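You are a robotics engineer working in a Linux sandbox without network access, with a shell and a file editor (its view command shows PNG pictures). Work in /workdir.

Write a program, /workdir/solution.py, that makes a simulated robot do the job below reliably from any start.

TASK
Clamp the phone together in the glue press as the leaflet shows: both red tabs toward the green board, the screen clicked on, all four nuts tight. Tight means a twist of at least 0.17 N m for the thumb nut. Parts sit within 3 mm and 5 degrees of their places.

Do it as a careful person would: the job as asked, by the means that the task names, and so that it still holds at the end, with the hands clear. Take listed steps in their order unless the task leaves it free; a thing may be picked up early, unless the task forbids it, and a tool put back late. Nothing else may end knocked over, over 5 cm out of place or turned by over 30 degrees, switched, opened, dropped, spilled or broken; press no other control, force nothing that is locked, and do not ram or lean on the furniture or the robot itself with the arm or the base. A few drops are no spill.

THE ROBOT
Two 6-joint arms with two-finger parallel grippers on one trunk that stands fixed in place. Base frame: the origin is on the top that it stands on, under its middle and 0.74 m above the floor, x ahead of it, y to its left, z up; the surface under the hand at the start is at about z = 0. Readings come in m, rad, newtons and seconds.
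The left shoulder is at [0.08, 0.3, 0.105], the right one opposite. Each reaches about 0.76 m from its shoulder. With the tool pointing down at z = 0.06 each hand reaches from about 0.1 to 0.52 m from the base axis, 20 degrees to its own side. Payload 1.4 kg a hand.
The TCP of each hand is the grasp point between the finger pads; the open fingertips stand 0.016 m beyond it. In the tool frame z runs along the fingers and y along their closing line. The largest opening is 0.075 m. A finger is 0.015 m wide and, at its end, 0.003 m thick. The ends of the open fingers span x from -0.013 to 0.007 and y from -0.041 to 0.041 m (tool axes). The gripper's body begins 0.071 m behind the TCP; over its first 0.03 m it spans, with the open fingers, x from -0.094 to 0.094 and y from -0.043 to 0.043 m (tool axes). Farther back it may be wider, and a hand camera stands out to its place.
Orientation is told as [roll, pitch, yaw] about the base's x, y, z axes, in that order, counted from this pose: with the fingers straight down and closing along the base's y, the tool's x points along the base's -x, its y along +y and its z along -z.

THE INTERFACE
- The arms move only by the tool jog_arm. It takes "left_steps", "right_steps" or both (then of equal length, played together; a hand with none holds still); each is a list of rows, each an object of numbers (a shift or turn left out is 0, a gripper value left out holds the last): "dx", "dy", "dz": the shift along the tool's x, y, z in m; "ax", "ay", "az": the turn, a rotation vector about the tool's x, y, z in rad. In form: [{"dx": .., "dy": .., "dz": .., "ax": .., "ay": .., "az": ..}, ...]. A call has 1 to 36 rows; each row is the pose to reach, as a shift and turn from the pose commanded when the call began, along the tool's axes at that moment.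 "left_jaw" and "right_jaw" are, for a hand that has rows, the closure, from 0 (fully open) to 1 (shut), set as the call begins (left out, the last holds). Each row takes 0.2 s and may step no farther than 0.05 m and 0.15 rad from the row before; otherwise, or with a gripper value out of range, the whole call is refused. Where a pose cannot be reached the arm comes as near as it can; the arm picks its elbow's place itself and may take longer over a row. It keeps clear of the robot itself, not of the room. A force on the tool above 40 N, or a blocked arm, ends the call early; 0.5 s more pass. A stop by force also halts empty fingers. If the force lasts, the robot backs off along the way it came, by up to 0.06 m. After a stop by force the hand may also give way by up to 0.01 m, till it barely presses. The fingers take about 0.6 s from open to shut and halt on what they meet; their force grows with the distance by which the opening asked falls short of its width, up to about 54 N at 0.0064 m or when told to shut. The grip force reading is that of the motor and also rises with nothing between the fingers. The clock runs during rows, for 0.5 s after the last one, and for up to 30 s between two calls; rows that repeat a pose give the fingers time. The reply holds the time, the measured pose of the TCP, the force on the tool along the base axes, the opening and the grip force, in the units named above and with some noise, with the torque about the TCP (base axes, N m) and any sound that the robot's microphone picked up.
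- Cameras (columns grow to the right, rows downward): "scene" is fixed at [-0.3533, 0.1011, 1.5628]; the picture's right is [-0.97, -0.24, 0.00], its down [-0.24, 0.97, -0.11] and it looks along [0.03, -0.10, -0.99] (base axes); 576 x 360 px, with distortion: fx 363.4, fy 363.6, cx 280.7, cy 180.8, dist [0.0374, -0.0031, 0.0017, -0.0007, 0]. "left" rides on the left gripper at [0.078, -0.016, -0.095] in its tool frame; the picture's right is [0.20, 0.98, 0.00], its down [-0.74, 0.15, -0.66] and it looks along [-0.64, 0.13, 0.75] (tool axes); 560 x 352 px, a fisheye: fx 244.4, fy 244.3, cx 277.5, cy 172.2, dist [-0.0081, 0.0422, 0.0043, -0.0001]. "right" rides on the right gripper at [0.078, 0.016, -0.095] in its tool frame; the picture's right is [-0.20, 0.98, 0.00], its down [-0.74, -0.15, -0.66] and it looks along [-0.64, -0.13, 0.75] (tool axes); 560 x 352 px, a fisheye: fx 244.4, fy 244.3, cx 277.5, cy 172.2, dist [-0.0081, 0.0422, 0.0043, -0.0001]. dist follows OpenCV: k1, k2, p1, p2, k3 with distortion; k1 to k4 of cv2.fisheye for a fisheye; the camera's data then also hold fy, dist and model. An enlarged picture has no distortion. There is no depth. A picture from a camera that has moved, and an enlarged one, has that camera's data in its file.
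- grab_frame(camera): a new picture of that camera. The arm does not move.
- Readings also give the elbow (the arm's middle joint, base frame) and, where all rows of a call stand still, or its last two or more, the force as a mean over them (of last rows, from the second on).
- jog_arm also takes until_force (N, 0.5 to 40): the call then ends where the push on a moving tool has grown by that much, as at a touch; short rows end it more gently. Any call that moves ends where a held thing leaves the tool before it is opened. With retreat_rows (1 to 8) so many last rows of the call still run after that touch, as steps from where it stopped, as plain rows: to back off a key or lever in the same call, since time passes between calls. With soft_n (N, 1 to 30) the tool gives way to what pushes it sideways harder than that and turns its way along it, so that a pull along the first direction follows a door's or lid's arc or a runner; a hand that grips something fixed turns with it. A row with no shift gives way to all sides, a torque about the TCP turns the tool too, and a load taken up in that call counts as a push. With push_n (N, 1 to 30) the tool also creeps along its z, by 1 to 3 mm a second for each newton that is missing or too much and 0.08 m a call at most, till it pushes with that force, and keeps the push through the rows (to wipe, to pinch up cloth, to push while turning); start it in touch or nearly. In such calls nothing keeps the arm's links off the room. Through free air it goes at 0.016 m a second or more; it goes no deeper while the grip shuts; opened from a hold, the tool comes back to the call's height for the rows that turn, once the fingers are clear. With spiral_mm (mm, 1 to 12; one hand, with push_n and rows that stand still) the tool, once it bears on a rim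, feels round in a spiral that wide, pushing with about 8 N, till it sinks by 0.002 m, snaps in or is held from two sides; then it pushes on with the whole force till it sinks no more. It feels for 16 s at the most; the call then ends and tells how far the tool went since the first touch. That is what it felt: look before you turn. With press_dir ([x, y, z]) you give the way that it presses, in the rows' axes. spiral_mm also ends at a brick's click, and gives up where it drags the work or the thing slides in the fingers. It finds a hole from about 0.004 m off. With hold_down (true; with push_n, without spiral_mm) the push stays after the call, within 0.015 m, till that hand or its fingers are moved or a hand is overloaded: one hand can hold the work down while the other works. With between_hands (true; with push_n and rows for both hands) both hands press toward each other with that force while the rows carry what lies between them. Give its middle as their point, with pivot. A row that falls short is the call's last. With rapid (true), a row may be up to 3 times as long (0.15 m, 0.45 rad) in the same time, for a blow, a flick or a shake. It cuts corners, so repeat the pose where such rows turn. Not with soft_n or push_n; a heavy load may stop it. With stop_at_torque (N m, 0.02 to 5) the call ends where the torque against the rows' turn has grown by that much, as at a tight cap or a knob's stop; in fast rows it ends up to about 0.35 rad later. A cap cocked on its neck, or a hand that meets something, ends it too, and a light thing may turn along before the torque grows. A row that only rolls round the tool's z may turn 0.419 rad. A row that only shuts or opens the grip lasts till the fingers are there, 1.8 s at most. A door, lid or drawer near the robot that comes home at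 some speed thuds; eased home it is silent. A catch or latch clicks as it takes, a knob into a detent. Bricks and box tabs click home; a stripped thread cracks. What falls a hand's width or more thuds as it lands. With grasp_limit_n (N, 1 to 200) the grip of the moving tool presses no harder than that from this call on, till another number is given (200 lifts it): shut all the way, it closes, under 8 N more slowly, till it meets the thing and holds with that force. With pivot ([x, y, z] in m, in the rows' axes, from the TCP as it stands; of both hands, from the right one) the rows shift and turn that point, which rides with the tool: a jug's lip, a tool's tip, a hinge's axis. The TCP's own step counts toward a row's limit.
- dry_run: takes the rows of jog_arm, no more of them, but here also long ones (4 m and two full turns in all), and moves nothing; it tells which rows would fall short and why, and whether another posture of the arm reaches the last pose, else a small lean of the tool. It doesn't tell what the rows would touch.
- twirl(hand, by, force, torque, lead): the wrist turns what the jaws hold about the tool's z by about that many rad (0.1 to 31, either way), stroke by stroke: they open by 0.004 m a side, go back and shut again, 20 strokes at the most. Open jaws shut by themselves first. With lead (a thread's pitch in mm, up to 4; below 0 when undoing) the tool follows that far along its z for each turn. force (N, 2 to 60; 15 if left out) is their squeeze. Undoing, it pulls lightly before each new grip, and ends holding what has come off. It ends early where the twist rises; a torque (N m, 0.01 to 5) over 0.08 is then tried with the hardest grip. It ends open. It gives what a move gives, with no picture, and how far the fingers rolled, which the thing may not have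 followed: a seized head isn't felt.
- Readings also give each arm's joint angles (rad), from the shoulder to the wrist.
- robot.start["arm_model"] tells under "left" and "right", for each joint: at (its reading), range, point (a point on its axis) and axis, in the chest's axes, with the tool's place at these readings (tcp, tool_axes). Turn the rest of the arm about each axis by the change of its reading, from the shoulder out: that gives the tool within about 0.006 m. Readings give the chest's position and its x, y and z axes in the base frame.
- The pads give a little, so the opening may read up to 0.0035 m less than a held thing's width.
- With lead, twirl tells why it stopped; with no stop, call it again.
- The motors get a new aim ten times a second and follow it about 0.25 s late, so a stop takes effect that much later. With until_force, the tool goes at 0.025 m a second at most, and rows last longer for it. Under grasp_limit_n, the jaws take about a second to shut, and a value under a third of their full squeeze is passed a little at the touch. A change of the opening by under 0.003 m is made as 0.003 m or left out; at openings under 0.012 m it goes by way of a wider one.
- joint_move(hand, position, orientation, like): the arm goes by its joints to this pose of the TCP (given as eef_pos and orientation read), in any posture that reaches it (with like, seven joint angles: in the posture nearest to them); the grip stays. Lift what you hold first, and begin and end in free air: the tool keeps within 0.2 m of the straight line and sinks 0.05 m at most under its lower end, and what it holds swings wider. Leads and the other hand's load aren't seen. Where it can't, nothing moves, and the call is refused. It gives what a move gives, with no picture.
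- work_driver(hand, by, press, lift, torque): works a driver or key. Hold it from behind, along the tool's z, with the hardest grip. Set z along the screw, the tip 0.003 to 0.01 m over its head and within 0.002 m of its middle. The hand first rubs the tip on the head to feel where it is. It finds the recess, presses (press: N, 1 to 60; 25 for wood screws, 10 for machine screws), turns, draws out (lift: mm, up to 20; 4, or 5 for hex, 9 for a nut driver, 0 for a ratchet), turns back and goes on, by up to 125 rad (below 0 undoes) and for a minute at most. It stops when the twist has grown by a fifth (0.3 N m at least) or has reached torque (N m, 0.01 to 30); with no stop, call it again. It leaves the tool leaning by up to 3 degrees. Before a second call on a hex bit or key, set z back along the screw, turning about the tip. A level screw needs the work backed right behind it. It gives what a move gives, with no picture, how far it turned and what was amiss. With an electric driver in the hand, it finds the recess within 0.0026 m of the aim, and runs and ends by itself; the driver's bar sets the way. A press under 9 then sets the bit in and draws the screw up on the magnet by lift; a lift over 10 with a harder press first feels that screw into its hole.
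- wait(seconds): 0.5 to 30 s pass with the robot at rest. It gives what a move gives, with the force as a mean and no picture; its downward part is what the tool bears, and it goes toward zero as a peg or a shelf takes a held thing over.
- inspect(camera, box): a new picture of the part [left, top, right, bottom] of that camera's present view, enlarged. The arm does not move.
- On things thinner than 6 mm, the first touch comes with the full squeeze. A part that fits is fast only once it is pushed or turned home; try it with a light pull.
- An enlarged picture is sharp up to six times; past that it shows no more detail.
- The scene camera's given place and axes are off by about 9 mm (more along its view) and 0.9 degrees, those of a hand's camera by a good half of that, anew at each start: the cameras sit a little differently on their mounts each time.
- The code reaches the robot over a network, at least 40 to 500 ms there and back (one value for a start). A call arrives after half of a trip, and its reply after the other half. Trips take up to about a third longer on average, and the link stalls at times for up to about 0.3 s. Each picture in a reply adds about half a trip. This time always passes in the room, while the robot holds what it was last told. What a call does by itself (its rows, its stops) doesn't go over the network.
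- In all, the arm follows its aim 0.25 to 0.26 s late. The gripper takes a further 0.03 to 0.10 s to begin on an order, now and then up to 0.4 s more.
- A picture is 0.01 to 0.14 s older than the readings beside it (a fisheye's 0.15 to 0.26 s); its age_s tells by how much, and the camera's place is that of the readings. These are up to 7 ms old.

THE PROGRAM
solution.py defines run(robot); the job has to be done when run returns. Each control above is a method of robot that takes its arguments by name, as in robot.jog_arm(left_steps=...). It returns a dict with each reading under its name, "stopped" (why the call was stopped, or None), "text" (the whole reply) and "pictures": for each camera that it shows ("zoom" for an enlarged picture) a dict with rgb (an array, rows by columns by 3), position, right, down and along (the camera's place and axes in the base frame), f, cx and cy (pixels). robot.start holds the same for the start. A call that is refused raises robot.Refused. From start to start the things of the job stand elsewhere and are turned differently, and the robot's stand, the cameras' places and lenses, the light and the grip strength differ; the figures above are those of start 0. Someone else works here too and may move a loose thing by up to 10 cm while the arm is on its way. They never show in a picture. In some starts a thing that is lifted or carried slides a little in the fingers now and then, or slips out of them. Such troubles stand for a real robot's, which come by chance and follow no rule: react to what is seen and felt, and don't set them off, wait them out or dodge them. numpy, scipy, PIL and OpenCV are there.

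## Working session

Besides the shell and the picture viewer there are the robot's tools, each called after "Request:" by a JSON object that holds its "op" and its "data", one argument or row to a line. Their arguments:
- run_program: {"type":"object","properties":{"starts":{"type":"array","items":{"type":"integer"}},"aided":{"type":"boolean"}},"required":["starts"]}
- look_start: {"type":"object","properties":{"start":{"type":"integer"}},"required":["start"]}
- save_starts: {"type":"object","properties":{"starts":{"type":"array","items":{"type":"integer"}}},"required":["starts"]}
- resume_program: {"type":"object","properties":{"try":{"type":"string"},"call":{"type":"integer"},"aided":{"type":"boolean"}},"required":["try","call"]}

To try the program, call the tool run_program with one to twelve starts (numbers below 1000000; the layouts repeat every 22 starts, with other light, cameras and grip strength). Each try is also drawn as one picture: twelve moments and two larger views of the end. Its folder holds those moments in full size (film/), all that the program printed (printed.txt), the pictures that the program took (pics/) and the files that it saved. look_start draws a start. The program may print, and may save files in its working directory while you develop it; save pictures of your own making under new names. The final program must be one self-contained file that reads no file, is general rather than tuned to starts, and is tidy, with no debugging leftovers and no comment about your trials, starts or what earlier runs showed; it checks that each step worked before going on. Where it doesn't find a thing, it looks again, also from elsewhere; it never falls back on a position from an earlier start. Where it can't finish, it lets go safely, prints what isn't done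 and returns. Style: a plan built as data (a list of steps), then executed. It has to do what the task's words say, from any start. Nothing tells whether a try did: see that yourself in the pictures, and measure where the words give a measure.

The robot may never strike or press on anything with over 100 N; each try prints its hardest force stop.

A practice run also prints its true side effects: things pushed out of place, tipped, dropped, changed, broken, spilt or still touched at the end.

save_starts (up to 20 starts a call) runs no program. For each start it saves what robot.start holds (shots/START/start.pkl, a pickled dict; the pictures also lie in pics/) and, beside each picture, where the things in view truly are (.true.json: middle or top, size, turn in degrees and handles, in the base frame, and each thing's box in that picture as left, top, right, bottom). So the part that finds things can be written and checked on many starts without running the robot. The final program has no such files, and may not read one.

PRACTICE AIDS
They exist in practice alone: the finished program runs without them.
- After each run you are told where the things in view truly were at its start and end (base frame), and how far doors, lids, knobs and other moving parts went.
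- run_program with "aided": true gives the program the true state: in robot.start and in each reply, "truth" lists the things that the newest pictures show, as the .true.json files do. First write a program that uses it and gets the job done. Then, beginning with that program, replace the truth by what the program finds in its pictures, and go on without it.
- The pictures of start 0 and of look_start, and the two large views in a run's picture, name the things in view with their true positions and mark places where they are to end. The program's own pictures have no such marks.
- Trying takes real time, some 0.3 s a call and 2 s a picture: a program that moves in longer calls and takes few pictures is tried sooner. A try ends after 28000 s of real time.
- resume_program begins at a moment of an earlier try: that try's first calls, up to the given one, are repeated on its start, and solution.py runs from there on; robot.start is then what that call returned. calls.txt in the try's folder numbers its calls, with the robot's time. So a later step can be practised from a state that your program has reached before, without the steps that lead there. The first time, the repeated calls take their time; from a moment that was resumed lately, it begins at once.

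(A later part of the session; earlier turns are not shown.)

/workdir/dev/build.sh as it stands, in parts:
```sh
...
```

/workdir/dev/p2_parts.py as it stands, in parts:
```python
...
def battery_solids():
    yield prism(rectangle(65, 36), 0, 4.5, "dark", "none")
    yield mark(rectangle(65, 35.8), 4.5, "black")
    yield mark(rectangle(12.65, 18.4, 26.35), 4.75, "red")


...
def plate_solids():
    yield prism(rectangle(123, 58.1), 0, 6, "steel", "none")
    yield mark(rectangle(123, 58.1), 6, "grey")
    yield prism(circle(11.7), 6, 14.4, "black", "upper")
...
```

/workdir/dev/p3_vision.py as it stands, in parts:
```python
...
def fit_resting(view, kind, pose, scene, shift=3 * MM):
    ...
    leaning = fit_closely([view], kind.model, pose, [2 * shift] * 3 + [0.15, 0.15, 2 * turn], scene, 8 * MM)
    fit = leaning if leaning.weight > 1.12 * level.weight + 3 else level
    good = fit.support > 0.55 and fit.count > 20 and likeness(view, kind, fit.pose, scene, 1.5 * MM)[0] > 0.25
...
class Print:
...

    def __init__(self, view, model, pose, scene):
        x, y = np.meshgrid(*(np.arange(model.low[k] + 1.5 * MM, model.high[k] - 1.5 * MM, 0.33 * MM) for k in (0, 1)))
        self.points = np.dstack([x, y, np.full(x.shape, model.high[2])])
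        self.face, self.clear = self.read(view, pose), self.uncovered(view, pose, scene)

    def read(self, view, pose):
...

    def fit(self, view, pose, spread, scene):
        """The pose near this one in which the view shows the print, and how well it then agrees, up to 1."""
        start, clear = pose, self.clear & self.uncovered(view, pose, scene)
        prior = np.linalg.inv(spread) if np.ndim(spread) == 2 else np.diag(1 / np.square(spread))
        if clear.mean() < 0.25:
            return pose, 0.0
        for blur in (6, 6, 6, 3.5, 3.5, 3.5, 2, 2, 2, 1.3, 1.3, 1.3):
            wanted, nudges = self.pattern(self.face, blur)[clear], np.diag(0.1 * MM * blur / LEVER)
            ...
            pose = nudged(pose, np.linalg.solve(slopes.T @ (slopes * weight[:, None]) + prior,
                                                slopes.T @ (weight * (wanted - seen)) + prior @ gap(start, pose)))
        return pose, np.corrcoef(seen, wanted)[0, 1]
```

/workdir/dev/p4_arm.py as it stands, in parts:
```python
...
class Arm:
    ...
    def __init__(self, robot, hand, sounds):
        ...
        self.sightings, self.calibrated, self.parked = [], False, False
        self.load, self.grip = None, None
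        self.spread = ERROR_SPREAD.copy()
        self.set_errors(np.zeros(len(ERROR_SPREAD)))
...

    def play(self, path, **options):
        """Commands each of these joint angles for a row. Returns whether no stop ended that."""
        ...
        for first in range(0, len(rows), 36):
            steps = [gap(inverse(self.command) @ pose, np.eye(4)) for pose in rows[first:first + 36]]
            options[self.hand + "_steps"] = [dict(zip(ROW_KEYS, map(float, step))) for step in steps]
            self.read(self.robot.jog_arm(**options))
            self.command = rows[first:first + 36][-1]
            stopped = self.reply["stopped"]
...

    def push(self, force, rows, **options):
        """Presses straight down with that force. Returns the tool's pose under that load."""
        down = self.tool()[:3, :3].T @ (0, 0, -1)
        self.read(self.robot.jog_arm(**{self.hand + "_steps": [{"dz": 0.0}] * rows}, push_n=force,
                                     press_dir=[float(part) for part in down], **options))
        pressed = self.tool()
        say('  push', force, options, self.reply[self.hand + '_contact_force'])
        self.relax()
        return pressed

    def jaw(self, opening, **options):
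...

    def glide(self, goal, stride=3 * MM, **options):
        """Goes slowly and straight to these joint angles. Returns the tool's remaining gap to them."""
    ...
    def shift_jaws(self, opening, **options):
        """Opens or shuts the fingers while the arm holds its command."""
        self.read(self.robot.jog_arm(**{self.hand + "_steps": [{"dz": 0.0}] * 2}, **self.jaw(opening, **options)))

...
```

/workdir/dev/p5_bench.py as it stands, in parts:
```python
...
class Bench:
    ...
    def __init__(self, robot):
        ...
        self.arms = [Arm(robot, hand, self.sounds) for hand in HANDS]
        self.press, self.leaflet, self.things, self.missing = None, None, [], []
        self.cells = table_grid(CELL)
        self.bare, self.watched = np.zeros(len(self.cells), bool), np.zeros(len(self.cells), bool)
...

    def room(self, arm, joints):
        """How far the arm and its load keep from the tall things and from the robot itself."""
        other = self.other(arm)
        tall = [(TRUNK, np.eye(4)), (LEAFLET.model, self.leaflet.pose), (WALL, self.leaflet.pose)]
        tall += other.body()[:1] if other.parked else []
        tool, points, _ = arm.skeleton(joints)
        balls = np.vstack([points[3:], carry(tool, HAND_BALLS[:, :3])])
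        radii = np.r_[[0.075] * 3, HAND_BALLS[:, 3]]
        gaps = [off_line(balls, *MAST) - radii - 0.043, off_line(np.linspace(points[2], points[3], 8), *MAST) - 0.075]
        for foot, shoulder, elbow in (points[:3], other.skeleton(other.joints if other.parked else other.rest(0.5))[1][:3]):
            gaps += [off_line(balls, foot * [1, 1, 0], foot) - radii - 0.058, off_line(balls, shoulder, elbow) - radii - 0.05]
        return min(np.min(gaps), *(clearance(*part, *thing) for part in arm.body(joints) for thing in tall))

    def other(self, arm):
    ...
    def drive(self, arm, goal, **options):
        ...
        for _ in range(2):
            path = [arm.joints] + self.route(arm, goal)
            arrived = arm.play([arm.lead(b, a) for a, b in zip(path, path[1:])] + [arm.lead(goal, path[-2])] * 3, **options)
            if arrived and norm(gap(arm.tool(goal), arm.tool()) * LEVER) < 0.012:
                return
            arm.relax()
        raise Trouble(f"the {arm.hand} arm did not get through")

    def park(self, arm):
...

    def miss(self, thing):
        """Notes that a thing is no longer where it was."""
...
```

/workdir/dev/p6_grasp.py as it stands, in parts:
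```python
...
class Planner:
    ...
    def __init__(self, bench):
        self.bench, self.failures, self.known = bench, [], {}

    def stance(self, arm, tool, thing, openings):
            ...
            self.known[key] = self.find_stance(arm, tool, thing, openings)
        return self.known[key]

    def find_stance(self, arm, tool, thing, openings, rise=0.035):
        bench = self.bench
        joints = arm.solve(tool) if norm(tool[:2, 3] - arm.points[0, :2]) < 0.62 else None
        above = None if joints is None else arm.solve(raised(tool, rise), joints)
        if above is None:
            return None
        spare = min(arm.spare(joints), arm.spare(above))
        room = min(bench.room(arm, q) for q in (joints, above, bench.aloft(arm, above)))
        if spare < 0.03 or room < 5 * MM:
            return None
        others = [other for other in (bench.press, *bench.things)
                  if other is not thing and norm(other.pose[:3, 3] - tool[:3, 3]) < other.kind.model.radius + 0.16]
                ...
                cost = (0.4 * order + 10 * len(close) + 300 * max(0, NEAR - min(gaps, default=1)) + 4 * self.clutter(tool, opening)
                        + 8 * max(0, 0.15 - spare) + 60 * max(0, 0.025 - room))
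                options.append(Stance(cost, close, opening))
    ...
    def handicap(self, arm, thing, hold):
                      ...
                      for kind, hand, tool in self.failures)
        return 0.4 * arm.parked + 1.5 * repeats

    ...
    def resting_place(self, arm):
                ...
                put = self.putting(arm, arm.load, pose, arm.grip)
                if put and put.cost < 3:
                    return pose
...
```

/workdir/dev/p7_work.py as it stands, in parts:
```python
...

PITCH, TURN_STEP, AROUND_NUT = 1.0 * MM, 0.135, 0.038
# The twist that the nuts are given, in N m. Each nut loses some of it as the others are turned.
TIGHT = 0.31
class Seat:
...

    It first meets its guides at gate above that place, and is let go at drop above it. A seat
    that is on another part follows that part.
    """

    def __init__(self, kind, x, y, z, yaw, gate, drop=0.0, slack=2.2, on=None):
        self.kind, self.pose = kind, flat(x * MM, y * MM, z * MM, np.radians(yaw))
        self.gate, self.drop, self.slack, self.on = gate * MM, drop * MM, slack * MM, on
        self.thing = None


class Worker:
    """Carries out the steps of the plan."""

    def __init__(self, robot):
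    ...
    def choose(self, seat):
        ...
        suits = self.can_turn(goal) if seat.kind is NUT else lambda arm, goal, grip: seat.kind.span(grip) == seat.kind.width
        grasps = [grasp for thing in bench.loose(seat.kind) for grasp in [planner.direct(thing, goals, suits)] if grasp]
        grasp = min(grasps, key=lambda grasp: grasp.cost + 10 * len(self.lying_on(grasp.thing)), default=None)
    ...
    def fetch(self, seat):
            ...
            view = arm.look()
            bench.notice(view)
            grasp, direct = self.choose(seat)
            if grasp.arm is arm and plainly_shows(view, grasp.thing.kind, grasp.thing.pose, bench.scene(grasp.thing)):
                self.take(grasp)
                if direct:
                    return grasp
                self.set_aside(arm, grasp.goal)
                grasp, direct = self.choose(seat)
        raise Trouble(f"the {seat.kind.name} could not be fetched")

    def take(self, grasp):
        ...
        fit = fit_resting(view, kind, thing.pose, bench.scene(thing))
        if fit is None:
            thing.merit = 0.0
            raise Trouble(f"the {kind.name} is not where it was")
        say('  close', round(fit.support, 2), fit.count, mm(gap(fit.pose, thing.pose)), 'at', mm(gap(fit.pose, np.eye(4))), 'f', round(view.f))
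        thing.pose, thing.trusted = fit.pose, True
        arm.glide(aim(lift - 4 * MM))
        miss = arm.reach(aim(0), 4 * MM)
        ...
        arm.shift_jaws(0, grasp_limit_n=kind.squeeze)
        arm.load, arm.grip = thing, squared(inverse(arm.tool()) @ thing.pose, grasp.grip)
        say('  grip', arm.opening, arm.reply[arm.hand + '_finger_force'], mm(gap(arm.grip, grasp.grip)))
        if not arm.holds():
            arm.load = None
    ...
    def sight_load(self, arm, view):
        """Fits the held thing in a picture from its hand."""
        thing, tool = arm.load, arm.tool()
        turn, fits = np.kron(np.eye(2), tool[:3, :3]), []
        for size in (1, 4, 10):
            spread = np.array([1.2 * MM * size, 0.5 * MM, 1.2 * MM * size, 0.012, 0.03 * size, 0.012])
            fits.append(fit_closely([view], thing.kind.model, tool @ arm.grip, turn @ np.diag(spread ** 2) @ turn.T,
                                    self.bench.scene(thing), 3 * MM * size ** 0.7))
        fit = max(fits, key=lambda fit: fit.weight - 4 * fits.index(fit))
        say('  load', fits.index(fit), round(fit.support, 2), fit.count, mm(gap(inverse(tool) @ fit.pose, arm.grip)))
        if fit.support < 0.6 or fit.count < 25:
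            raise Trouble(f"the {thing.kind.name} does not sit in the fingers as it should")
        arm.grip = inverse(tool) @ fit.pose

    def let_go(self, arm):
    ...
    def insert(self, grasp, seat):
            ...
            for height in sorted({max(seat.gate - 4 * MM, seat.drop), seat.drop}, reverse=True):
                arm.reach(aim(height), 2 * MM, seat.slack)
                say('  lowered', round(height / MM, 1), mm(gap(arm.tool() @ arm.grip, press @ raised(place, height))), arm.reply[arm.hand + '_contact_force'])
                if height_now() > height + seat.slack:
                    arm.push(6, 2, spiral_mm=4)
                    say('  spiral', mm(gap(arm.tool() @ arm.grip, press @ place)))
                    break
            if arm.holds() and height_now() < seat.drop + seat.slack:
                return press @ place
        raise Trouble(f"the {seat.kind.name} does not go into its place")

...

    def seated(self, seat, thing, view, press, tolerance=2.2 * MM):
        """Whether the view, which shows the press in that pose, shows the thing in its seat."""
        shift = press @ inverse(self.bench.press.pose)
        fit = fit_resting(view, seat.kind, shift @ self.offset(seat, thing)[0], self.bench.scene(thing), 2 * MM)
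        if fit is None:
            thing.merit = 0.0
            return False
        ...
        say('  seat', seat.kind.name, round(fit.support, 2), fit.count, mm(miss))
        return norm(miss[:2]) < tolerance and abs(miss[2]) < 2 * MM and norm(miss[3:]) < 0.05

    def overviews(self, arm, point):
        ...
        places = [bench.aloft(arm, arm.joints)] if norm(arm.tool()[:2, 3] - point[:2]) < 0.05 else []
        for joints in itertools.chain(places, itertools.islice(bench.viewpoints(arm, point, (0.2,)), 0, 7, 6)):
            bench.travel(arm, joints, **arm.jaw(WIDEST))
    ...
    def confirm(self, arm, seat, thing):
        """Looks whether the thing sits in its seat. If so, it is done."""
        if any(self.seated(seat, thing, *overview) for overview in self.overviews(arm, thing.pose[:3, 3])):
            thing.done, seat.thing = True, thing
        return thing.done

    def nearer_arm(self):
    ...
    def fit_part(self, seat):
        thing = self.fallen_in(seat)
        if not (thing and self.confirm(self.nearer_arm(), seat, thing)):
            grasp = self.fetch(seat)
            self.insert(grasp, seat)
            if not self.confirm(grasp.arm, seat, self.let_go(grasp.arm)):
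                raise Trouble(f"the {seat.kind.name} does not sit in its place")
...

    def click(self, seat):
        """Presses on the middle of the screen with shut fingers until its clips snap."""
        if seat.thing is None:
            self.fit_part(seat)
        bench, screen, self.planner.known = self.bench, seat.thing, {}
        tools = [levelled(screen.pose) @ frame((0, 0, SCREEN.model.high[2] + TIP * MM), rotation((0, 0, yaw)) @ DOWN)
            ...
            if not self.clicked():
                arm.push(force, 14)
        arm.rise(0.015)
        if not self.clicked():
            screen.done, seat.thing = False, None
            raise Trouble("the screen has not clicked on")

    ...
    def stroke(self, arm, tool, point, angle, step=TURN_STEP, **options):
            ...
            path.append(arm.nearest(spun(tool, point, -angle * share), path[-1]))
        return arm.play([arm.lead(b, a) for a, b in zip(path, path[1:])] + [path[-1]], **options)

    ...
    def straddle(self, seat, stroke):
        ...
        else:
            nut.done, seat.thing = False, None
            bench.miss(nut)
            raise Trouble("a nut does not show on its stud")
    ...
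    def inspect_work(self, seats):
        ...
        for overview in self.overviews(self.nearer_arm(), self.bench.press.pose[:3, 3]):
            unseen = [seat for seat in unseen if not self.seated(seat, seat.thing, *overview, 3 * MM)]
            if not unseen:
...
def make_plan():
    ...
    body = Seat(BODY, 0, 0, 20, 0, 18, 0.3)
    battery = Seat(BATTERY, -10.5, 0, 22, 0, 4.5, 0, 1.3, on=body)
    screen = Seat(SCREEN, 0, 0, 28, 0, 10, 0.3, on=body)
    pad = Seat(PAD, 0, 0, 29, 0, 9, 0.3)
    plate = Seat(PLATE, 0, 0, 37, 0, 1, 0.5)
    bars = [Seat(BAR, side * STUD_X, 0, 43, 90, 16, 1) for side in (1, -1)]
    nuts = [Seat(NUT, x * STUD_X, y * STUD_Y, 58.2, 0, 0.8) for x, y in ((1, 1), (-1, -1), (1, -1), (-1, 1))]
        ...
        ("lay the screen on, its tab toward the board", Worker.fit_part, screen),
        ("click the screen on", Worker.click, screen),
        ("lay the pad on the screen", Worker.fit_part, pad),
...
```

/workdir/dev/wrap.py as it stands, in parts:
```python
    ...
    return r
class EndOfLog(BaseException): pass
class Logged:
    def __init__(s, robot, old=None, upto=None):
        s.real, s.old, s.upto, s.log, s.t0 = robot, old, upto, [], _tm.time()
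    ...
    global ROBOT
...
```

```bash
cd /workdir/dev; cp -r /workdir/dev /workdir/tmp/dev_bak2; python - <<'E'
from ed import sub
# ---- models
sub('p2_parts.py','''    yield mark(rectangle(65, 35.8), 4.5, "black")
    yield mark(rectangle(12.65, 18.4, 26.35), 4.75, "red")''','''    yield mark(rectangle(64.1, 35.3), 4.5, "black")
    yield mark(rectangle(12.45, 18.1, 25.95), 4.75, "red")''')
sub('p2_parts.py','''mark(rectangle(123, 58.1), 6, "grey")''','''mark(rectangle(122, 57.5), 6, "grey")''')
# ---- print
sub('p3_vision.py','''    def __init__(self, view, model, pose, scene):
        x, y =''','''    def __init__(self, view, model, fit, scene):
        x, y =''')
sub('p3_vision.py','''        self.face, self.clear = self.read(view, pose), self.uncovered(view, pose, scene)
''','''        self.face, self.clear = self.read(view, fit.pose), self.uncovered(view, fit.pose, scene)
        self.merit = fit.count * self.clear.mean()
''')
sub('p3_vision.py','''    def fit(self, view, pose, spread, scene):
        """The pose near this one in which the view shows the print, and how well it then agrees, up to 1."""
        start, clear = pose, self.clear & self.uncovered(view, pose, scene)
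        prior = np.linalg.inv(spread) if np.ndim(spread) == 2 else np.diag(1 / np.square(spread))
        if clear.mean() < 0.25:
            return pose, 0.0
''','''    def sharpen(self, view, fit, scene):
        """Moves the fit to where the view shows the print, or lowers its support if the view doesn't show it."""
        pose, clear = fit.pose, self.clear & self.uncovered(view, fit.pose, scene)
        prior = np.diag((LEVER / (3 * MM)) ** 2)
        if clear.mean() < 0.25:
            return
''')
sub('p3_vision.py','''prior @ gap(start, pose)))
        return pose, np.corrcoef(seen, wanted)[0, 1]
''','''prior @ gap(fit.pose, pose)))
        agreement = np.corrcoef(seen, wanted)[0, 1]
        say('  print', round(agreement, 2), round(clear.mean(), 2), mm(gap(pose, fit.pose)))
        if agreement > 0.75:
            fit.pose, fit.support = pose, max(fit.support, agreement)
        else:
            fit.support *= 0.75
''')
# ---- arm
sub('p4_arm.py','''        self.load, self.grip = None, None
''','''        self.load, self.grip, self.first_grip = None, None, None
''')
sub('p4_arm.py','''            steps = [gap(inverse(self.command) @ pose, np.eye(4)) for pose in rows[first:first + 36]]
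            options[self.hand + "_steps"] = [dict(zip(ROW_KEYS, map(float, step))) for step in steps]
            self.read(self.robot.jog_arm(**options))
''','''            self.read(self.robot.jog_arm(**self.steps(rows[first:first + 36]), **options))
''')
sub('p4_arm.py','''    def play(self, path, **options):''','''    def steps(self, poses):
        """The rows that command these poses, as a call's argument."""
        steps = [gap(inverse(self.command) @ pose, np.eye(4)) for pose in poses]
        return {self.hand + "_steps": [dict(zip(ROW_KEYS, map(float, step))) for step in steps]}

    def would_follow(self, path):
        """Whether the robot, which keeps clear of itself, says that it would follow these joint angles."""
        with contextlib.suppress(self.robot.Refused):
            return "fall short" not in self.robot.dry_run(**self.steps([self.chain(joints)[0] for joints in path]))["text"]
        return True

    def play(self, path, **options):''')
sub('p4_arm.py','''    def glide(self, goal''','''    def trace(self, path, rest=3, **options):
        """Goes from the first of these joint angles through the others, and rests some rows at the last."""
        commands = [self.lead(b, a) for a, b in zip(path, path[1:])]
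        return self.play(commands + commands[-1:] * rest, **options)

    def feel_round(self, goal, radius=3.5 * MM):
        """Circles about joint angles that lie a little deeper than the hand can go, so that its load finds its guides."""
        shares = np.linspace(0.2, 1, 31)
        shifts = [flat(yaw=8 * np.pi * share)[:3, 0] * share * radius for share in shares]
        self.trace([self.joints, goal, *(self.nearest(frame(shift) @ self.tool(goal), goal) for shift in shifts), goal])

    def glide(self, goal''')
sub('p4_arm.py','''    def push(self, force, rows, **options):
        """Presses straight down with that force. Returns the tool's pose under that load."""
        down = self.tool()[:3, :3].T @ (0, 0, -1)
        self.read(self.robot.jog_arm(**{self.hand + "_steps": [{"dz": 0.0}] * rows}, push_n=force,
                                     press_dir=[float(part) for part in down], **options))
        pressed = self.tool()
        say('  push', force, options, self.reply[self.hand + '_contact_force'])
        self.relax()
        return pressed
''','''    def push(self, force):
        """Presses straight down with that force for a while."""
        down = self.tool()[:3, :3].T @ (0, 0, -1)
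        self.read(self.robot.jog_arm(**self.steps([self.command] * 14), push_n=force, press_dir=down.tolist()))
        say('  push', force, self.reply[self.hand + '_contact_force'])
        self.relax()
''')
sub('p4_arm.py','''**{self.hand + "_steps": [{"dz": 0.0}] * 2}, **self.jaw''','''**{self.hand + "_steps": [{"dz": 0.0}] * 2}, **self.jaw''')
sub('p4_arm.py','''**self.steps([self.command] * 14), push_n''','''**{self.hand + "_steps": [{"dz": 0.0}] * 14}, push_n''')
# ---- bench
sub('p5_bench.py','''        self.press, self.leaflet, self.things, self.missing = None, None, [], []
''','''        self.press, self.leaflet, self.things, self.missing, self.prints = None, None, [], [], {}
''')
sub('p5_bench.py','''    def room(self, arm, joints):
        """How far the arm and its load keep from the tall things and from the robot itself."""
        other = self.other(arm)
        tall = [(TRUNK, np.eye(4)), (LEAFLET.model, self.leaflet.pose), (WALL, self.leaflet.pose)]
        tall += other.body()[:1] if other.parked else []
        tool, points, _ = arm.skeleton(joints)
''','''    def room(self, arm, joints):
        return min(self.outer_room(arm, joints), self.inner_room(arm, joints))

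    def outer_room(self, arm, joints):
        """How far the hand and its load keep from the tall things."""
        tall = [(TRUNK, np.eye(4)), (LEAFLET.model, self.leaflet.pose), (WALL, self.leaflet.pose)]
        tall += self.other(arm).body()[:1] if self.other(arm).parked else []
        return min(clearance(*part, *thing) for part in arm.body(joints) for thing in tall)

    def inner_room(self, arm, joints):
        """About how far the arm is from where the robot would halt it, to keep it off itself."""
        other, (tool, points, _) = self.other(arm), arm.skeleton(joints)
''')
sub('p5_bench.py','''        return min(np.min(gaps), *(clearance(*part, *thing) for part in arm.body(joints) for thing in tall))
''','''        return np.min(gaps)
''')
sub('p5_bench.py','''            path = [arm.joints] + self.route(arm, goal)
            arrived = arm.play([arm.lead(b, a) for a, b in zip(path, path[1:])] + [arm.lead(goal, path[-2])] * 3, **options)
            if arrived and norm(gap(arm.tool(goal), arm.tool()) * LEVER) < 0.012:
                return
            arm.relax()
        raise Trouble(f"the {arm.hand} arm did not get through")
''','''            if not arm.trace([arm.joints] + self.route(arm, goal), **options):
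                arm.rise(0.02)
                break
            if norm(gap(arm.tool(goal), arm.tool()) * LEVER) < 0.012:
                return
            arm.relax()
        raise Trouble(f"the {arm.hand} arm did not get through")

    def allows(self, arm, tool):
        """Whether the robot would let the arm come to this pose of the tool, and to those right around it."""
        goal = arm.nearest(tool)
        if self.inner_room(arm, goal) > 0.025:
            return True
        self.park(self.other(arm))
        path = self.route(arm, goal)
        around = [arm.nearest(flat(1.5 * MM * x, 1.5 * MM * y) @ tool, goal) for x, y in SIGNS]
        return arm.would_follow(path[::-(len(path) // 30 + 1)][::-1] + around)
''')
sub('p5_bench.py','''    def miss(self, thing):''','''    def sharpen(self, view, thing, fit):
        """Refines a close fit of the thing by its print, if that is known."""
        if fit and thing.kind in self.prints:
            self.prints[thing.kind].sharpen(view, fit, self.scene(thing))
        return fit

    def learn_print(self, view, thing, fit):
        """Learns the battery's print from a close fit of it, unless it is known about as well."""
        if thing.kind is BATTERY:
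            new = Print(view, BATTERY.model, fit, self.scene(thing))
            if new.merit > 1.5 * self.prints.setdefault(BATTERY, new).merit:
                self.prints[BATTERY] = new

    def miss(self, thing):''')
# ---- planner
sub('p6_grasp.py','''        self.bench, self.failures, self.known = bench, [], {}
''','''        self.bench, self.failures, self.barred, self.known, self.loyalty = bench, [], [], {}, 0.4
''')
sub('p6_grasp.py','''        return self.known[key]
''','''        if self.known[key] and any(other is arm and norm(gap(tool, pose) * LEVER) < 2.5 * MM for other, pose in self.barred):
            return None
        return self.known[key]

    def vetted(self, grasp):
        """Whether the robot allows both ends of the grasp. An end that it doesn't allow is barred from then on."""
        for tool in (grasp.thing.pose @ grasp.hold, grasp.goal @ inverse(grasp.grip)):
            if not self.bench.allows(grasp.arm, tool):
                say('  barred', grasp.arm.hand, mm(gap(tool, frame(axes=DOWN))).round(), round(self.bench.inner_room(grasp.arm, grasp.arm.nearest(tool)) / MM))
                self.barred.append((grasp.arm, tool))
                return False
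        return True
''')
sub('p6_grasp.py','''        room = min(bench.room(arm, q) for q in (joints, above, bench.aloft(arm, above)))
        if spare < 0.03 or room < 5 * MM:
            return None
''','''        outer, inner = np.min([(bench.outer_room(arm, q), bench.inner_room(arm, q))
                               for q in (joints, above, bench.aloft(arm, above))], axis=0)
        if spare < 0.03 or outer < 5 * MM or inner < -0.015:
            return None
''')
sub('p6_grasp.py','''60 * max(0, 0.025 - room))''','''100 * max(0, 0.025 - min(outer, inner)))''')
sub('p6_grasp.py','''        return 0.4 * arm.parked + 1.5 * repeats''','''        return self.loyalty * arm.parked + 1.5 * repeats''')
sub('p6_grasp.py','''                if put and put.cost < 3:''','''                if put and put.cost < 2:''')
# ---- work
sub('p7_work.py','''    It first meets its guides at gate above that place, and is let go at drop above it. A seat
    that is on another part follows that part.
    """

    def __init__(self, kind, x, y, z, yaw, gate, drop=0.0, slack=2.2, on=None):
        self.kind, self.pose = kind, flat(x * MM, y * MM, z * MM, np.radians(yaw))
        self.gate, self.drop, self.slack, self.on = gate * MM, drop * MM, slack * MM, on
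        self.thing = None
''','''    It first meets its guides at gate above that place, and is let go at drop above it. A seat
    that is on another part follows that part. A shallow one has guides so low that the part is
    always felt in, and that only a close look tells whether it rides on them.
    """

    def __init__(self, kind, x, y, z, yaw, gate, drop=0.0, on=None, shallow=False):
        self.kind, self.pose = kind, flat(x * MM, y * MM, z * MM, np.radians(yaw))
        self.gate, self.drop, self.on, self.shallow = gate * MM, drop * MM, on, shallow
        self.thing, self.tries = None, 0

    def reopen(self):
        self.thing.done, self.thing = False, None
''')
sub('p7_work.py','''        grasps = [grasp for thing in bench.loose(seat.kind) for grasp''','''        for _ in range(60):
            grasp, direct = self.next_grasp(seat, goal, goals, suits)
            if planner.vetted(grasp):
                return grasp, direct
        raise Trouble(f"the {seat.kind.name} lies too near to the robot")

    def next_grasp(self, seat, goal, goals, suits):
        """The best grasp of a thing for the seat, or else the one that clears the way for it."""
        bench, planner = self.bench, self.planner
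        grasps = [grasp for thing in bench.loose(seat.kind) for grasp''')
sub('p7_work.py','''        bench = self.bench
        grasp, direct = self.choose(seat)
        for _ in range(10):
            arm = grasp.arm
''','''        bench, self.planner.loyalty = self.bench, 0.4
        grasp, direct = self.choose(seat)
        for _ in range(10):
            arm = grasp.arm
''')
sub('p7_work.py','''            bench.notice(view)
            grasp, direct = self.choose(seat)
            if grasp.arm is arm and plainly_shows(view, grasp.thing.kind, grasp.thing.pose, bench.scene(grasp.thing)):
                self.take(grasp)
                if direct:
                    return grasp
                self.set_aside(arm, grasp.goal)
''','''            bench.notice(view)
            self.planner.loyalty += 0.8
            grasp, direct = self.choose(seat)
            if grasp.arm is arm and plainly_shows(view, grasp.thing.kind, grasp.thing.pose, bench.scene(grasp.thing)):
                self.take(grasp)
                if direct:
                    return grasp
                self.set_aside(arm, grasp.goal)
                self.planner.loyalty = 0.4
''')
sub('p7_work.py','''        if fit is None:
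            thing.merit = 0.0
            raise Trouble(f"the {kind.name} is not where it was")
''','''        if fit is None:
            thing.merit = 0.0
            raise Trouble(f"the {kind.name} is not where it was")
        bench.learn_print(view, thing, fit)
        bench.sharpen(view, thing, fit)
''')
sub('p7_work.py','''        arm.load, arm.grip = thing, squared(inverse(arm.tool()) @ thing.pose, grasp.grip)
''','''        arm.load, arm.grip = thing, squared(inverse(arm.tool()) @ thing.pose, grasp.grip)
        arm.first_grip = arm.grip
''')
sub('p7_work.py','''        """Fits the held thing in a picture from its hand."""
        thing, tool = arm.load, arm.tool()
        turn, fits = np.kron(np.eye(2), tool[:3, :3]), []
        for size in (1, 4, 10):
            spread = np.array([1.2 * MM * size, 0.5 * MM, 1.2 * MM * size, 0.012, 0.03 * size, 0.012])
            fits.append(fit_closely([view], thing.kind.model, tool @ arm.grip, turn @ np.diag(spread ** 2) @ turn.T,
                                    self.bench.scene(thing), 3 * MM * size ** 0.7))
        fit = max(fits, key=lambda fit: fit.weight - 4 * fits.index(fit))
        say('  load', fits.index(fit), round(fit.support, 2), fit.count, mm(gap(inverse(tool) @ fit.pose, arm.grip)))
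        if fit.support < 0.6 or fit.count < 25:
            raise Trouble(f"the {thing.kind.name} does not sit in the fingers as it should")
        arm.grip = inverse(tool) @ fit.pose
''','''        """Fits the held thing in a picture from its hand. The farther it seems to have slid, the clearer it has to show."""
        thing, tool = arm.load, arm.tool()
        turn, fits = np.kron(np.eye(2), tool[:3, :3]), []
        for size in (1, 4, 10):
            spread = np.array([1.2 * MM * size, 0.5 * MM, 1.2 * MM * size, 0.012, 0.03 * size, 0.012])
            fits.append(fit_closely([view], thing.kind.model, tool @ arm.first_grip, turn @ np.diag(spread ** 2) @ turn.T,
                                    self.bench.scene(thing), 3 * MM * size ** 0.7))
        fit = self.bench.sharpen(view, thing, max(fits, key=lambda fit: fit.weight - 4 * fits.index(fit)))
        slide = gap(inverse(tool) @ fit.pose, arm.first_grip)
        say('  load', fits.index(fit), round(fit.support, 2), fit.count, mm(slide))
        if fit.support < np.interp(norm(slide * LEVER), [2 * MM, 8 * MM], [0.6, 0.82]) or fit.count < 25:
            raise Trouble(f"the {thing.kind.name} does not sit in the fingers as it should")
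        arm.grip = inverse(tool) @ fit.pose
''')
sub('p7_work.py','''                arm.reach(aim(height), 2 * MM, seat.slack)
                say('  lowered', round(height / MM, 1), mm(gap(arm.tool() @ arm.grip, press @ raised(place, height))), arm.reply[arm.hand + '_contact_force'])
                if height_now() > height + seat.slack:
                    arm.push(6, 2, spiral_mm=4)
                    say('  spiral', mm(gap(arm.tool() @ arm.grip, press @ place)))
                    break
            if arm.holds() and height_now() < seat.drop + seat.slack:
                return press @ place
''','''                arm.reach(aim(height), 2 * MM)
                say('  lowered', round(height / MM, 1), mm(gap(arm.tool() @ arm.grip, press @ raised(place, height))), arm.reply[arm.hand + '_contact_force'])
                if height_now() > height + SLACK or seat.shallow:
                    arm.feel_round(aim(min(height_now() - 2.5 * MM, height + 2 * MM)))
                    say('  felt', mm(gap(arm.tool() @ arm.grip, press @ raised(place, height))), arm.reply[arm.hand + '_contact_force'])
                    arm.reach(aim(height), 2 * MM)
                if height_now() > height + SLACK:
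                    break
            else:
                return press @ place
''')
sub('p7_work.py','''PITCH, TURN_STEP, AROUND_NUT = 1.0 * MM, 0.135, 0.038
''','''SLACK = 2.2 * MM
PITCH, TURN_STEP, AROUND_NUT = 1.0 * MM, 0.135, 0.038
''')
sub('p7_work.py','''    def seated(self, seat, thing, view, press, tolerance=2.2 * MM):
        """Whether the view, which shows the press in that pose, shows the thing in its seat."""
        shift = press @ inverse(self.bench.press.pose)
        fit = fit_resting(view, seat.kind, shift @ self.offset(seat, thing)[0], self.bench.scene(thing), 2 * MM)
        if fit is None:
''','''    def seated(self, seat, thing, view, press, limits=(2.4 * MM, 3.2 * MM, 0.06)):
        """Whether the view, which shows the press in that pose, shows the thing in its seat.

        limits are how far it may lie aside, too high, and turned.
        """
        shift = press @ inverse(self.bench.press.pose)
        fit = fit_resting(view, seat.kind, shift @ self.offset(seat, thing)[0], self.bench.scene(thing), 2 * MM)
        if not self.bench.sharpen(view, thing, fit) or fit.support < 0.6:
''')
sub('p7_work.py','''        return norm(miss[:2]) < tolerance and abs(miss[2]) < 2 * MM and norm(miss[3:]) < 0.05
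''','''        return miss[2] > -4 * MM and np.all(np.less([norm(miss[:2]), miss[2], norm(miss[3:])], limits))
''')
sub('p7_work.py','''bench.viewpoints(arm, point, (0.2,))''','''bench.viewpoints(arm, point, (0.2, 0.24, 0.28))''')
sub('p7_work.py','''        if any(self.seated(seat, thing, *overview) for overview in self.overviews(arm, thing.pose[:3, 3])):
            thing.done, seat.thing = True, thing
        return thing.done
''','''        overviews = self.overviews(arm, thing.pose[:3, 3])
        if seat.shallow and seat.tries < 3:
            verdicts = (self.seated(seat, thing, *overview, (2.4 * MM, 1.3 * MM, 0.042)) for overview in itertools.islice(overviews, 1))
        else:
            verdicts = (self.seated(seat, thing, *overview) for overview in overviews)
        if any(verdicts):
            thing.done, seat.thing = True, thing
        return thing.done
''')
sub('p7_work.py','''        thing = self.fallen_in(seat)
        if not (thing and self.confirm(self.nearer_arm(), seat, thing)):
            grasp = self.fetch(seat)
            self.insert(grasp, seat)
''','''        thing = None if seat.shallow and seat.tries else self.fallen_in(seat)
        if not (thing and self.confirm(self.nearer_arm(), seat, thing)):
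            grasp = self.fetch(seat)
            self.insert(grasp, seat)
            seat.tries += 1
''')
sub('p7_work.py','''    def click(self, seat):
        """Presses on the middle of the screen with shut fingers until its clips snap."""
        if seat.thing is None:
            self.fit_part(seat)
''','''    def click(self, seat, under):
        """Presses on the middle of the screen until its clips snap. If they don't, it and the part under it are laid anew."""
        for lower in (under, seat):
            if lower.thing is None:
                self.fit_part(lower)
''')
sub('p7_work.py','''                arm.push(force, 14)''','''                arm.push(force)''')
sub('p7_work.py','''            screen.done, seat.thing = False, None
''','''            under.reopen()
            seat.reopen()
''')
sub('p7_work.py','''        return arm.play([arm.lead(b, a) for a, b in zip(path, path[1:])] + [path[-1]], **options)''','''        return arm.trace(path, 1, **options)''')
sub('p7_work.py','''            nut.done, seat.thing = False, None
''','''            seat.reopen()
''')
sub('p7_work.py','''seat.thing, *overview, 3 * MM)]''','''seat.thing, *overview, (3 * MM, 3.2 * MM, 0.08))]''')
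sub('p7_work.py','''Seat(BATTERY, -10.5, 0, 22, 0, 4.5, 0, 1.3, on=body)''','''Seat(BATTERY, -10.5, 0, 21.5, 0, 4, on=body, shallow=True)''')
sub('p7_work.py','''Seat(PAD, 0, 0, 29, 0, 9, 0.3)''','''Seat(PAD, 0, 0, 28.5, 0, 9.5, 0.5)''')
sub('p7_work.py','''Seat(PLATE, 0, 0, 37, 0, 1, 0.5)''','''Seat(PLATE, 0, 0, 36.5, 0, 1.5, 0.5)''')
sub('p7_work.py','''Seat(BAR, side * STUD_X, 0, 43, 90, 16, 1)''','''Seat(BAR, side * STUD_X, 0, 42.5, 90, 16.5, 1)''')
sub('p7_work.py','''Worker.click, screen),''','''Worker.click, screen, battery),''')
sub('wrap.py','''if l and not l.startswith(('t:', 'left_', 'right_', 'chest', 'left joints', 'right joints'))]''','''if l and not l.startswith(('t:', 'left_', 'right_', 'chest', 'left joints', 'right joints', 'every row')) and 'stops so far' not in l]''')
sub('wrap.py','''name not in ('inspect', 'grab_frame')''','''name not in ('inspect', 'grab_frame', 'dry_run')''')
E
grep -n "slack" p7_work.py; cat ed.py; sed -n '/def next_grasp/,/no way to take/p' p7_work.py
```

```text
def sub(path, a, b, n=1):
    path='/workdir/dev/'+path; s=open(path).read(); assert a in s, (path,a); open(path,'w').write(s.replace(a,b) if n==0 else s.replace(a,b,n))
    def next_grasp(self, seat, goal, goals, suits):
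        """The best grasp of a thing for the seat, or else the one that clears the way for it."""
        bench, planner = self.bench, self.planner
        grasps = [grasp for thing in bench.loose(seat.kind) for grasp in [planner.direct(thing, goals, suits)] if grasp]
        grasp = min(grasps, key=lambda grasp: grasp.cost + 10 * len(self.lying_on(grasp.thing)), default=None)
        direct = grasp is not None
        for thing in bench.loose(seat.kind):
            grasp = grasp or planner.relay(thing, goals, suits)
        for _ in range(3):
            if grasp is None:
                break
            hindrances = self.lying_on(grasp.thing) + grasp.hindrances
            if direct:
                hindrances += [thing for thing in bench.loose() if thing is not grasp.thing
                               and min(thing.clearance(seat.kind.model, raised(goal, lift)) for lift in (0, 0.01)) < 3 * MM]
            if not hindrances:
                return grasp, direct
            grasp, direct = planner.relay(hindrances[0]), False
        raise Trouble(f"there is no way to take the {seat.kind.name}")
```

```bash
cd /workdir/dev; python - <<'E'
from ed import sub
sub('p7_work.py','''aim(min(height_now() - 2.5 * MM, height + 2 * MM))''','''aim(max(height - 1.5 * MM, height_now() - 4 * MM))''')
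sub('wrap.py','''class EndOfLog(BaseException): pass
''','''class EndOfLog(BaseException): pass
import builtins as _bi
QUIET = False
def print(*a, **k):
    if QUIET:
        with open('say.txt', 'a') as f: _bi.print(*a, file=f)
    if not QUIET or str(a[0]).startswith(('Trouble', 'Traceback')) or 'DONE' in a or any(str(x).startswith('Not done') for x in a): _bi.print(*a)
''')
sub('wrap.py','''    global ROBOT
    ROBOT = Logged(robot, old, upto)
''','''    global ROBOT, QUIET
    ROBOT = Logged(robot, old, upto); QUIET = robot is not None and not old
''')
sub('wrap.py','''    global ROBOT
    import glob
''','''    global ROBOT, QUIET
    import glob; QUIET = robot is not None
''')
sub('wrap.py','''_tb.print_exc(file=__import__('sys').stdout)''','''print(_tb.format_exc())''',0)
E
cd ..; cat > tmp/t35.py <<'E'
import sys; sys.path.insert(0,'/workdir/dev'); from lab import *; import lab
lab.say=lambda *a:None
K='BATTERY'; name='battery'
for run in sys.argv[1:] or ('020_start2','020_start8','020_start15','020_start19'):
    log=load(run); pr=None
    for r in recs(run,K):
        v=r['v']
        if r['who']=='take':
            f=fit_resting(v,BATTERY,r['pose'],r['sc']); 
            if f is None: continue
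            new=Print(v,BATTERY.model,f,r['sc']); pr=new if pr is None or new.merit>1.5*pr.merit else pr; T=f.pose; pr.sharpen(v,f,r['sc'])
            print('  take',r['n'],round(f.support,2),round(new.merit),pr is new,mm(gap(f.pose,T)),round(f.pose[2,3]*1e3,1)); continue
        B=[T for m,T in r['sc'] if m is BODY.model][0]; sc=[s for s in r['sc'] if s[0] is not BODY.model]
        Bf=fit_closely([v],BODY.model,B,[.002]*3+[.012]*3,sc+[(r['K'].model,r['pose'])]).pose
        t=true_at(log,r['n'],name,r['pose'][:3,3]); b=true_at(log,r['n'],'phone body')
        f=fit_closely([v],r['K'].model,r['start'],r['spread'],r['sc'],r['far']); pr.sharpen(v,f,r['sc']); X=f.pose
        out=' | %.2f %s %s'%(f.support,(carry(inverse(Bf)@X,BATTERY.model.middle)*1e3+[0,0,20]).round(1),mm(gap(inverse(Bf)@X,np.eye(4)))[3:].round(1))
        d=rotation((0,0,-np.radians(b['yaw'])))@(np.array(t['centre'])-np.array(b['centre'])*[1,1,0])
        print(run[4:],r['n'],r['who'][:6],(d*1e3).round(),t['tilt'],out)
E
python tmp/t35.py; dev/build.sh dev/full.py; python -m pyflakes solution.py 2>&1 | head
```

```text
  take 103 1.0 75 True [0. 0. 0. 0. 0. 0.] 7.4
start2 110 sight_ [-16.   1.  37.] 1  | 0.87 [-15.2   0.8  37.1] [-0.1  1.5  1.2]
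start2 123 seated [-11.  -1.  24.] 0  | 1.00 [-11.2  -0.6  23.3] [-0.2  0.4  0.1]
  take 108 1.0 147 True [0. 0. 0. 0. 0. 0.] -0.0
  take 124 0.97 165 False [-0.08 -0.11 -0.01  0.38  0.18  0.01] -0.0
  take 138 0.98 146 False [-0.01  0.03  0.02  0.05 -0.08  0.02] -0.2
  take 177 0.98 165 False [-0.08 -0.05 -0.01  0.22  0.11 -0.  ] -0.3
  take 194 1.0 170 False [ 1.29  0.67 -0.84 -0.26 -0.06 -0.19] 4.3
start8 202 sight_ [-6.  2. 36.] 1  | 0.96 [-6.6  2.  35.4] [ 0.2 -1.7 -0.6]
start8 212 seated [-8. -1. 26.] 1  | 1.00 [-8.2 -0.7 26.3] [-0.8 -0.9  1.1]
  take 57 1.0 157 True [0. 0. 0. 0. 0. 0.] 10.6
  take 129 0.95 157 False [ 0.1   0.07 -0.16 -0.26 -0.08 -0.  ] 0.7
start15 137 sight_ [-14.  -2.  38.] 2  | 1.00 [-13.5  -1.6  38.1] [-0.  -0.8  0.6]
start15 148 seated [-14.  -1.  26.] 4  | 1.00 [-13.5  -0.3  26.4] [ 0.3  5.3 -0. ]
start15 151 seated [-14.  -1.  26.] 4  | 1.00 [-12.9   0.2  24.8] [1.4 4.3 0.2]
start15 154 seated [-14.  -1.  26.] 4  | 1.00 [-15.1  -0.2  26.4] [ 0.   4.  -0.2]
  take 118 1.0 127 True [0. 0. 0. 0. 0. 0.] 0.2
  take 132 0.97 159 False [ 0.42  0.33 -1.   -0.36 -1.74 -0.22] 1.0
start19 139 sight_ [-11.   0.  37.] 0  | 1.00 [-10.9   0.3  36.8] [ 0.   0.  -0.1]
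start19 150 seated [-13.   0.  26.] 3  | 1.00 [-12.6   0.3  25.5] [ 0.4  3.1 -0.2]
start19 153 seated [-13.   0.  26.] 3  | 1.00 [-12.7   0.2  25.8] [-0.1  2.9 -0.4]
  take 161 0.62 69 False [0. 0. 0. 0. 0. 0.] 28.1
  take 173 0.51 59 False [0. 0. 0. 0. 0. 0.] 22.2
  take 185 0.5 57 False [0. 0. 0. 0. 0. 0.] 22.3
  take 198 0.47 53 False [0. 0. 0. 0. 0. 0.] 22.6
start19 206 sight_ [-7. -2. 35.] 7  | 0.36 [-11.   -2.8  36.2] [0.5 1.4 0.2]
start19 209 sight_ [-11.  -1.  31.] 10  | 0.98 [-11.5  -1.5  31. ] [-6.2 -7.1 -0.4]
start19 212 sight_ [-10.  -2.  25.] 5  | 0.33 [-7.6 -2.8 45.6] [ 0.  -1.6  0.3]
start19 215 sight_ [-10.  -2.  25.] 5  | 0.39 [-8.1 -0.8 52.2] [-0.6 -2.1  0.6]
python3.13: No module named pyflakes
```

```bash
cd /workdir/dev; python - <<'E'
from ed import sub
sub('p3_vision.py','''    fit = leaning if leaning.weight > 1.12 * level.weight + 3 else level''','''    fit = leaning if leaning.weight > 1.12 * level.weight + 3 and leaning.support > level.support - 0.05 else level''')
sub('p7_work.py','''        if fit is None:
            thing.merit = 0.0
            raise Trouble(f"the {kind.name} is not where it was")
        bench.learn_print(view, thing, fit)
        bench.sharpen(view, thing, fit)
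''','''        if fit:
            bench.learn_print(view, thing, fit)
        if not bench.sharpen(view, thing, fit) or fit.support < 0.55:
            thing.merit = 0.0
            raise Trouble(f"the {kind.name} is not where it was")
''')
E
cd ..; dev/build.sh dev/full.py; cat > tmp/undef.py <<'E'
import ast,builtins,sys
src=open(sys.argv[1]).read(); t=ast.parse(src)
defined=set(dir(builtins))
for n in ast.walk(t):
    if isinstance(n,(ast.FunctionDef,ast.ClassDef)): defined.add(n.name)
    elif isinstance(n,ast.arg): defined.add(n.arg)
    elif isinstance(n,ast.Name) and not isinstance(n.ctx,ast.Load): defined.add(n.id)
    elif isinstance(n,ast.alias): defined.add((n.asname or n.name).split('.')[0])
    elif isinstance(n,ast.ExceptHandler) and n.name: defined.add(n.name)
used={n.id for n in ast.walk(t) if isinstance(n,ast.Name) and isinstance(n.ctx,ast.Load)}
attrs={n.attr for n in ast.walk(t) if isinstance(n,ast.Attribute) and isinstance(n.ctx,ast.Load)}
print('undefined',used-defined)
funcs={n.name for n in ast.walk(t) if isinstance(n,(ast.FunctionDef,ast.ClassDef))}|{n.id for s in t.body if isinstance(s,ast.Assign) for x in s.targets for n in ast.walk(x) if isinstance(n,ast.Name)}
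print('unused',funcs-used-attrs-{'__init__','run'})
own=funcs|{n.attr for n in ast.walk(t) if isinstance(n,ast.Attribute) and not isinstance(n.ctx,ast.Load)}
print('unknown attrs',{n.attr for n in ast.walk(t) if isinstance(n,ast.Attribute) and isinstance(n.value,ast.Name) and n.value.id in('self','arm','bench','planner','seat','thing','grasp','kind','view','fit','worker','other')}-own)
print('unread attrs',{n.attr for n in ast.walk(t) if isinstance(n,ast.Attribute) and not isinstance(n.ctx,ast.Load)}-attrs)
E
python tmp/undef.py solution.py
```

```text
undefined set()
unused {'persistent_load', '__getattr__', 'resumed_run', 'persistent_id'}
unknown attrs set()
unread attrs {'owner'}
```

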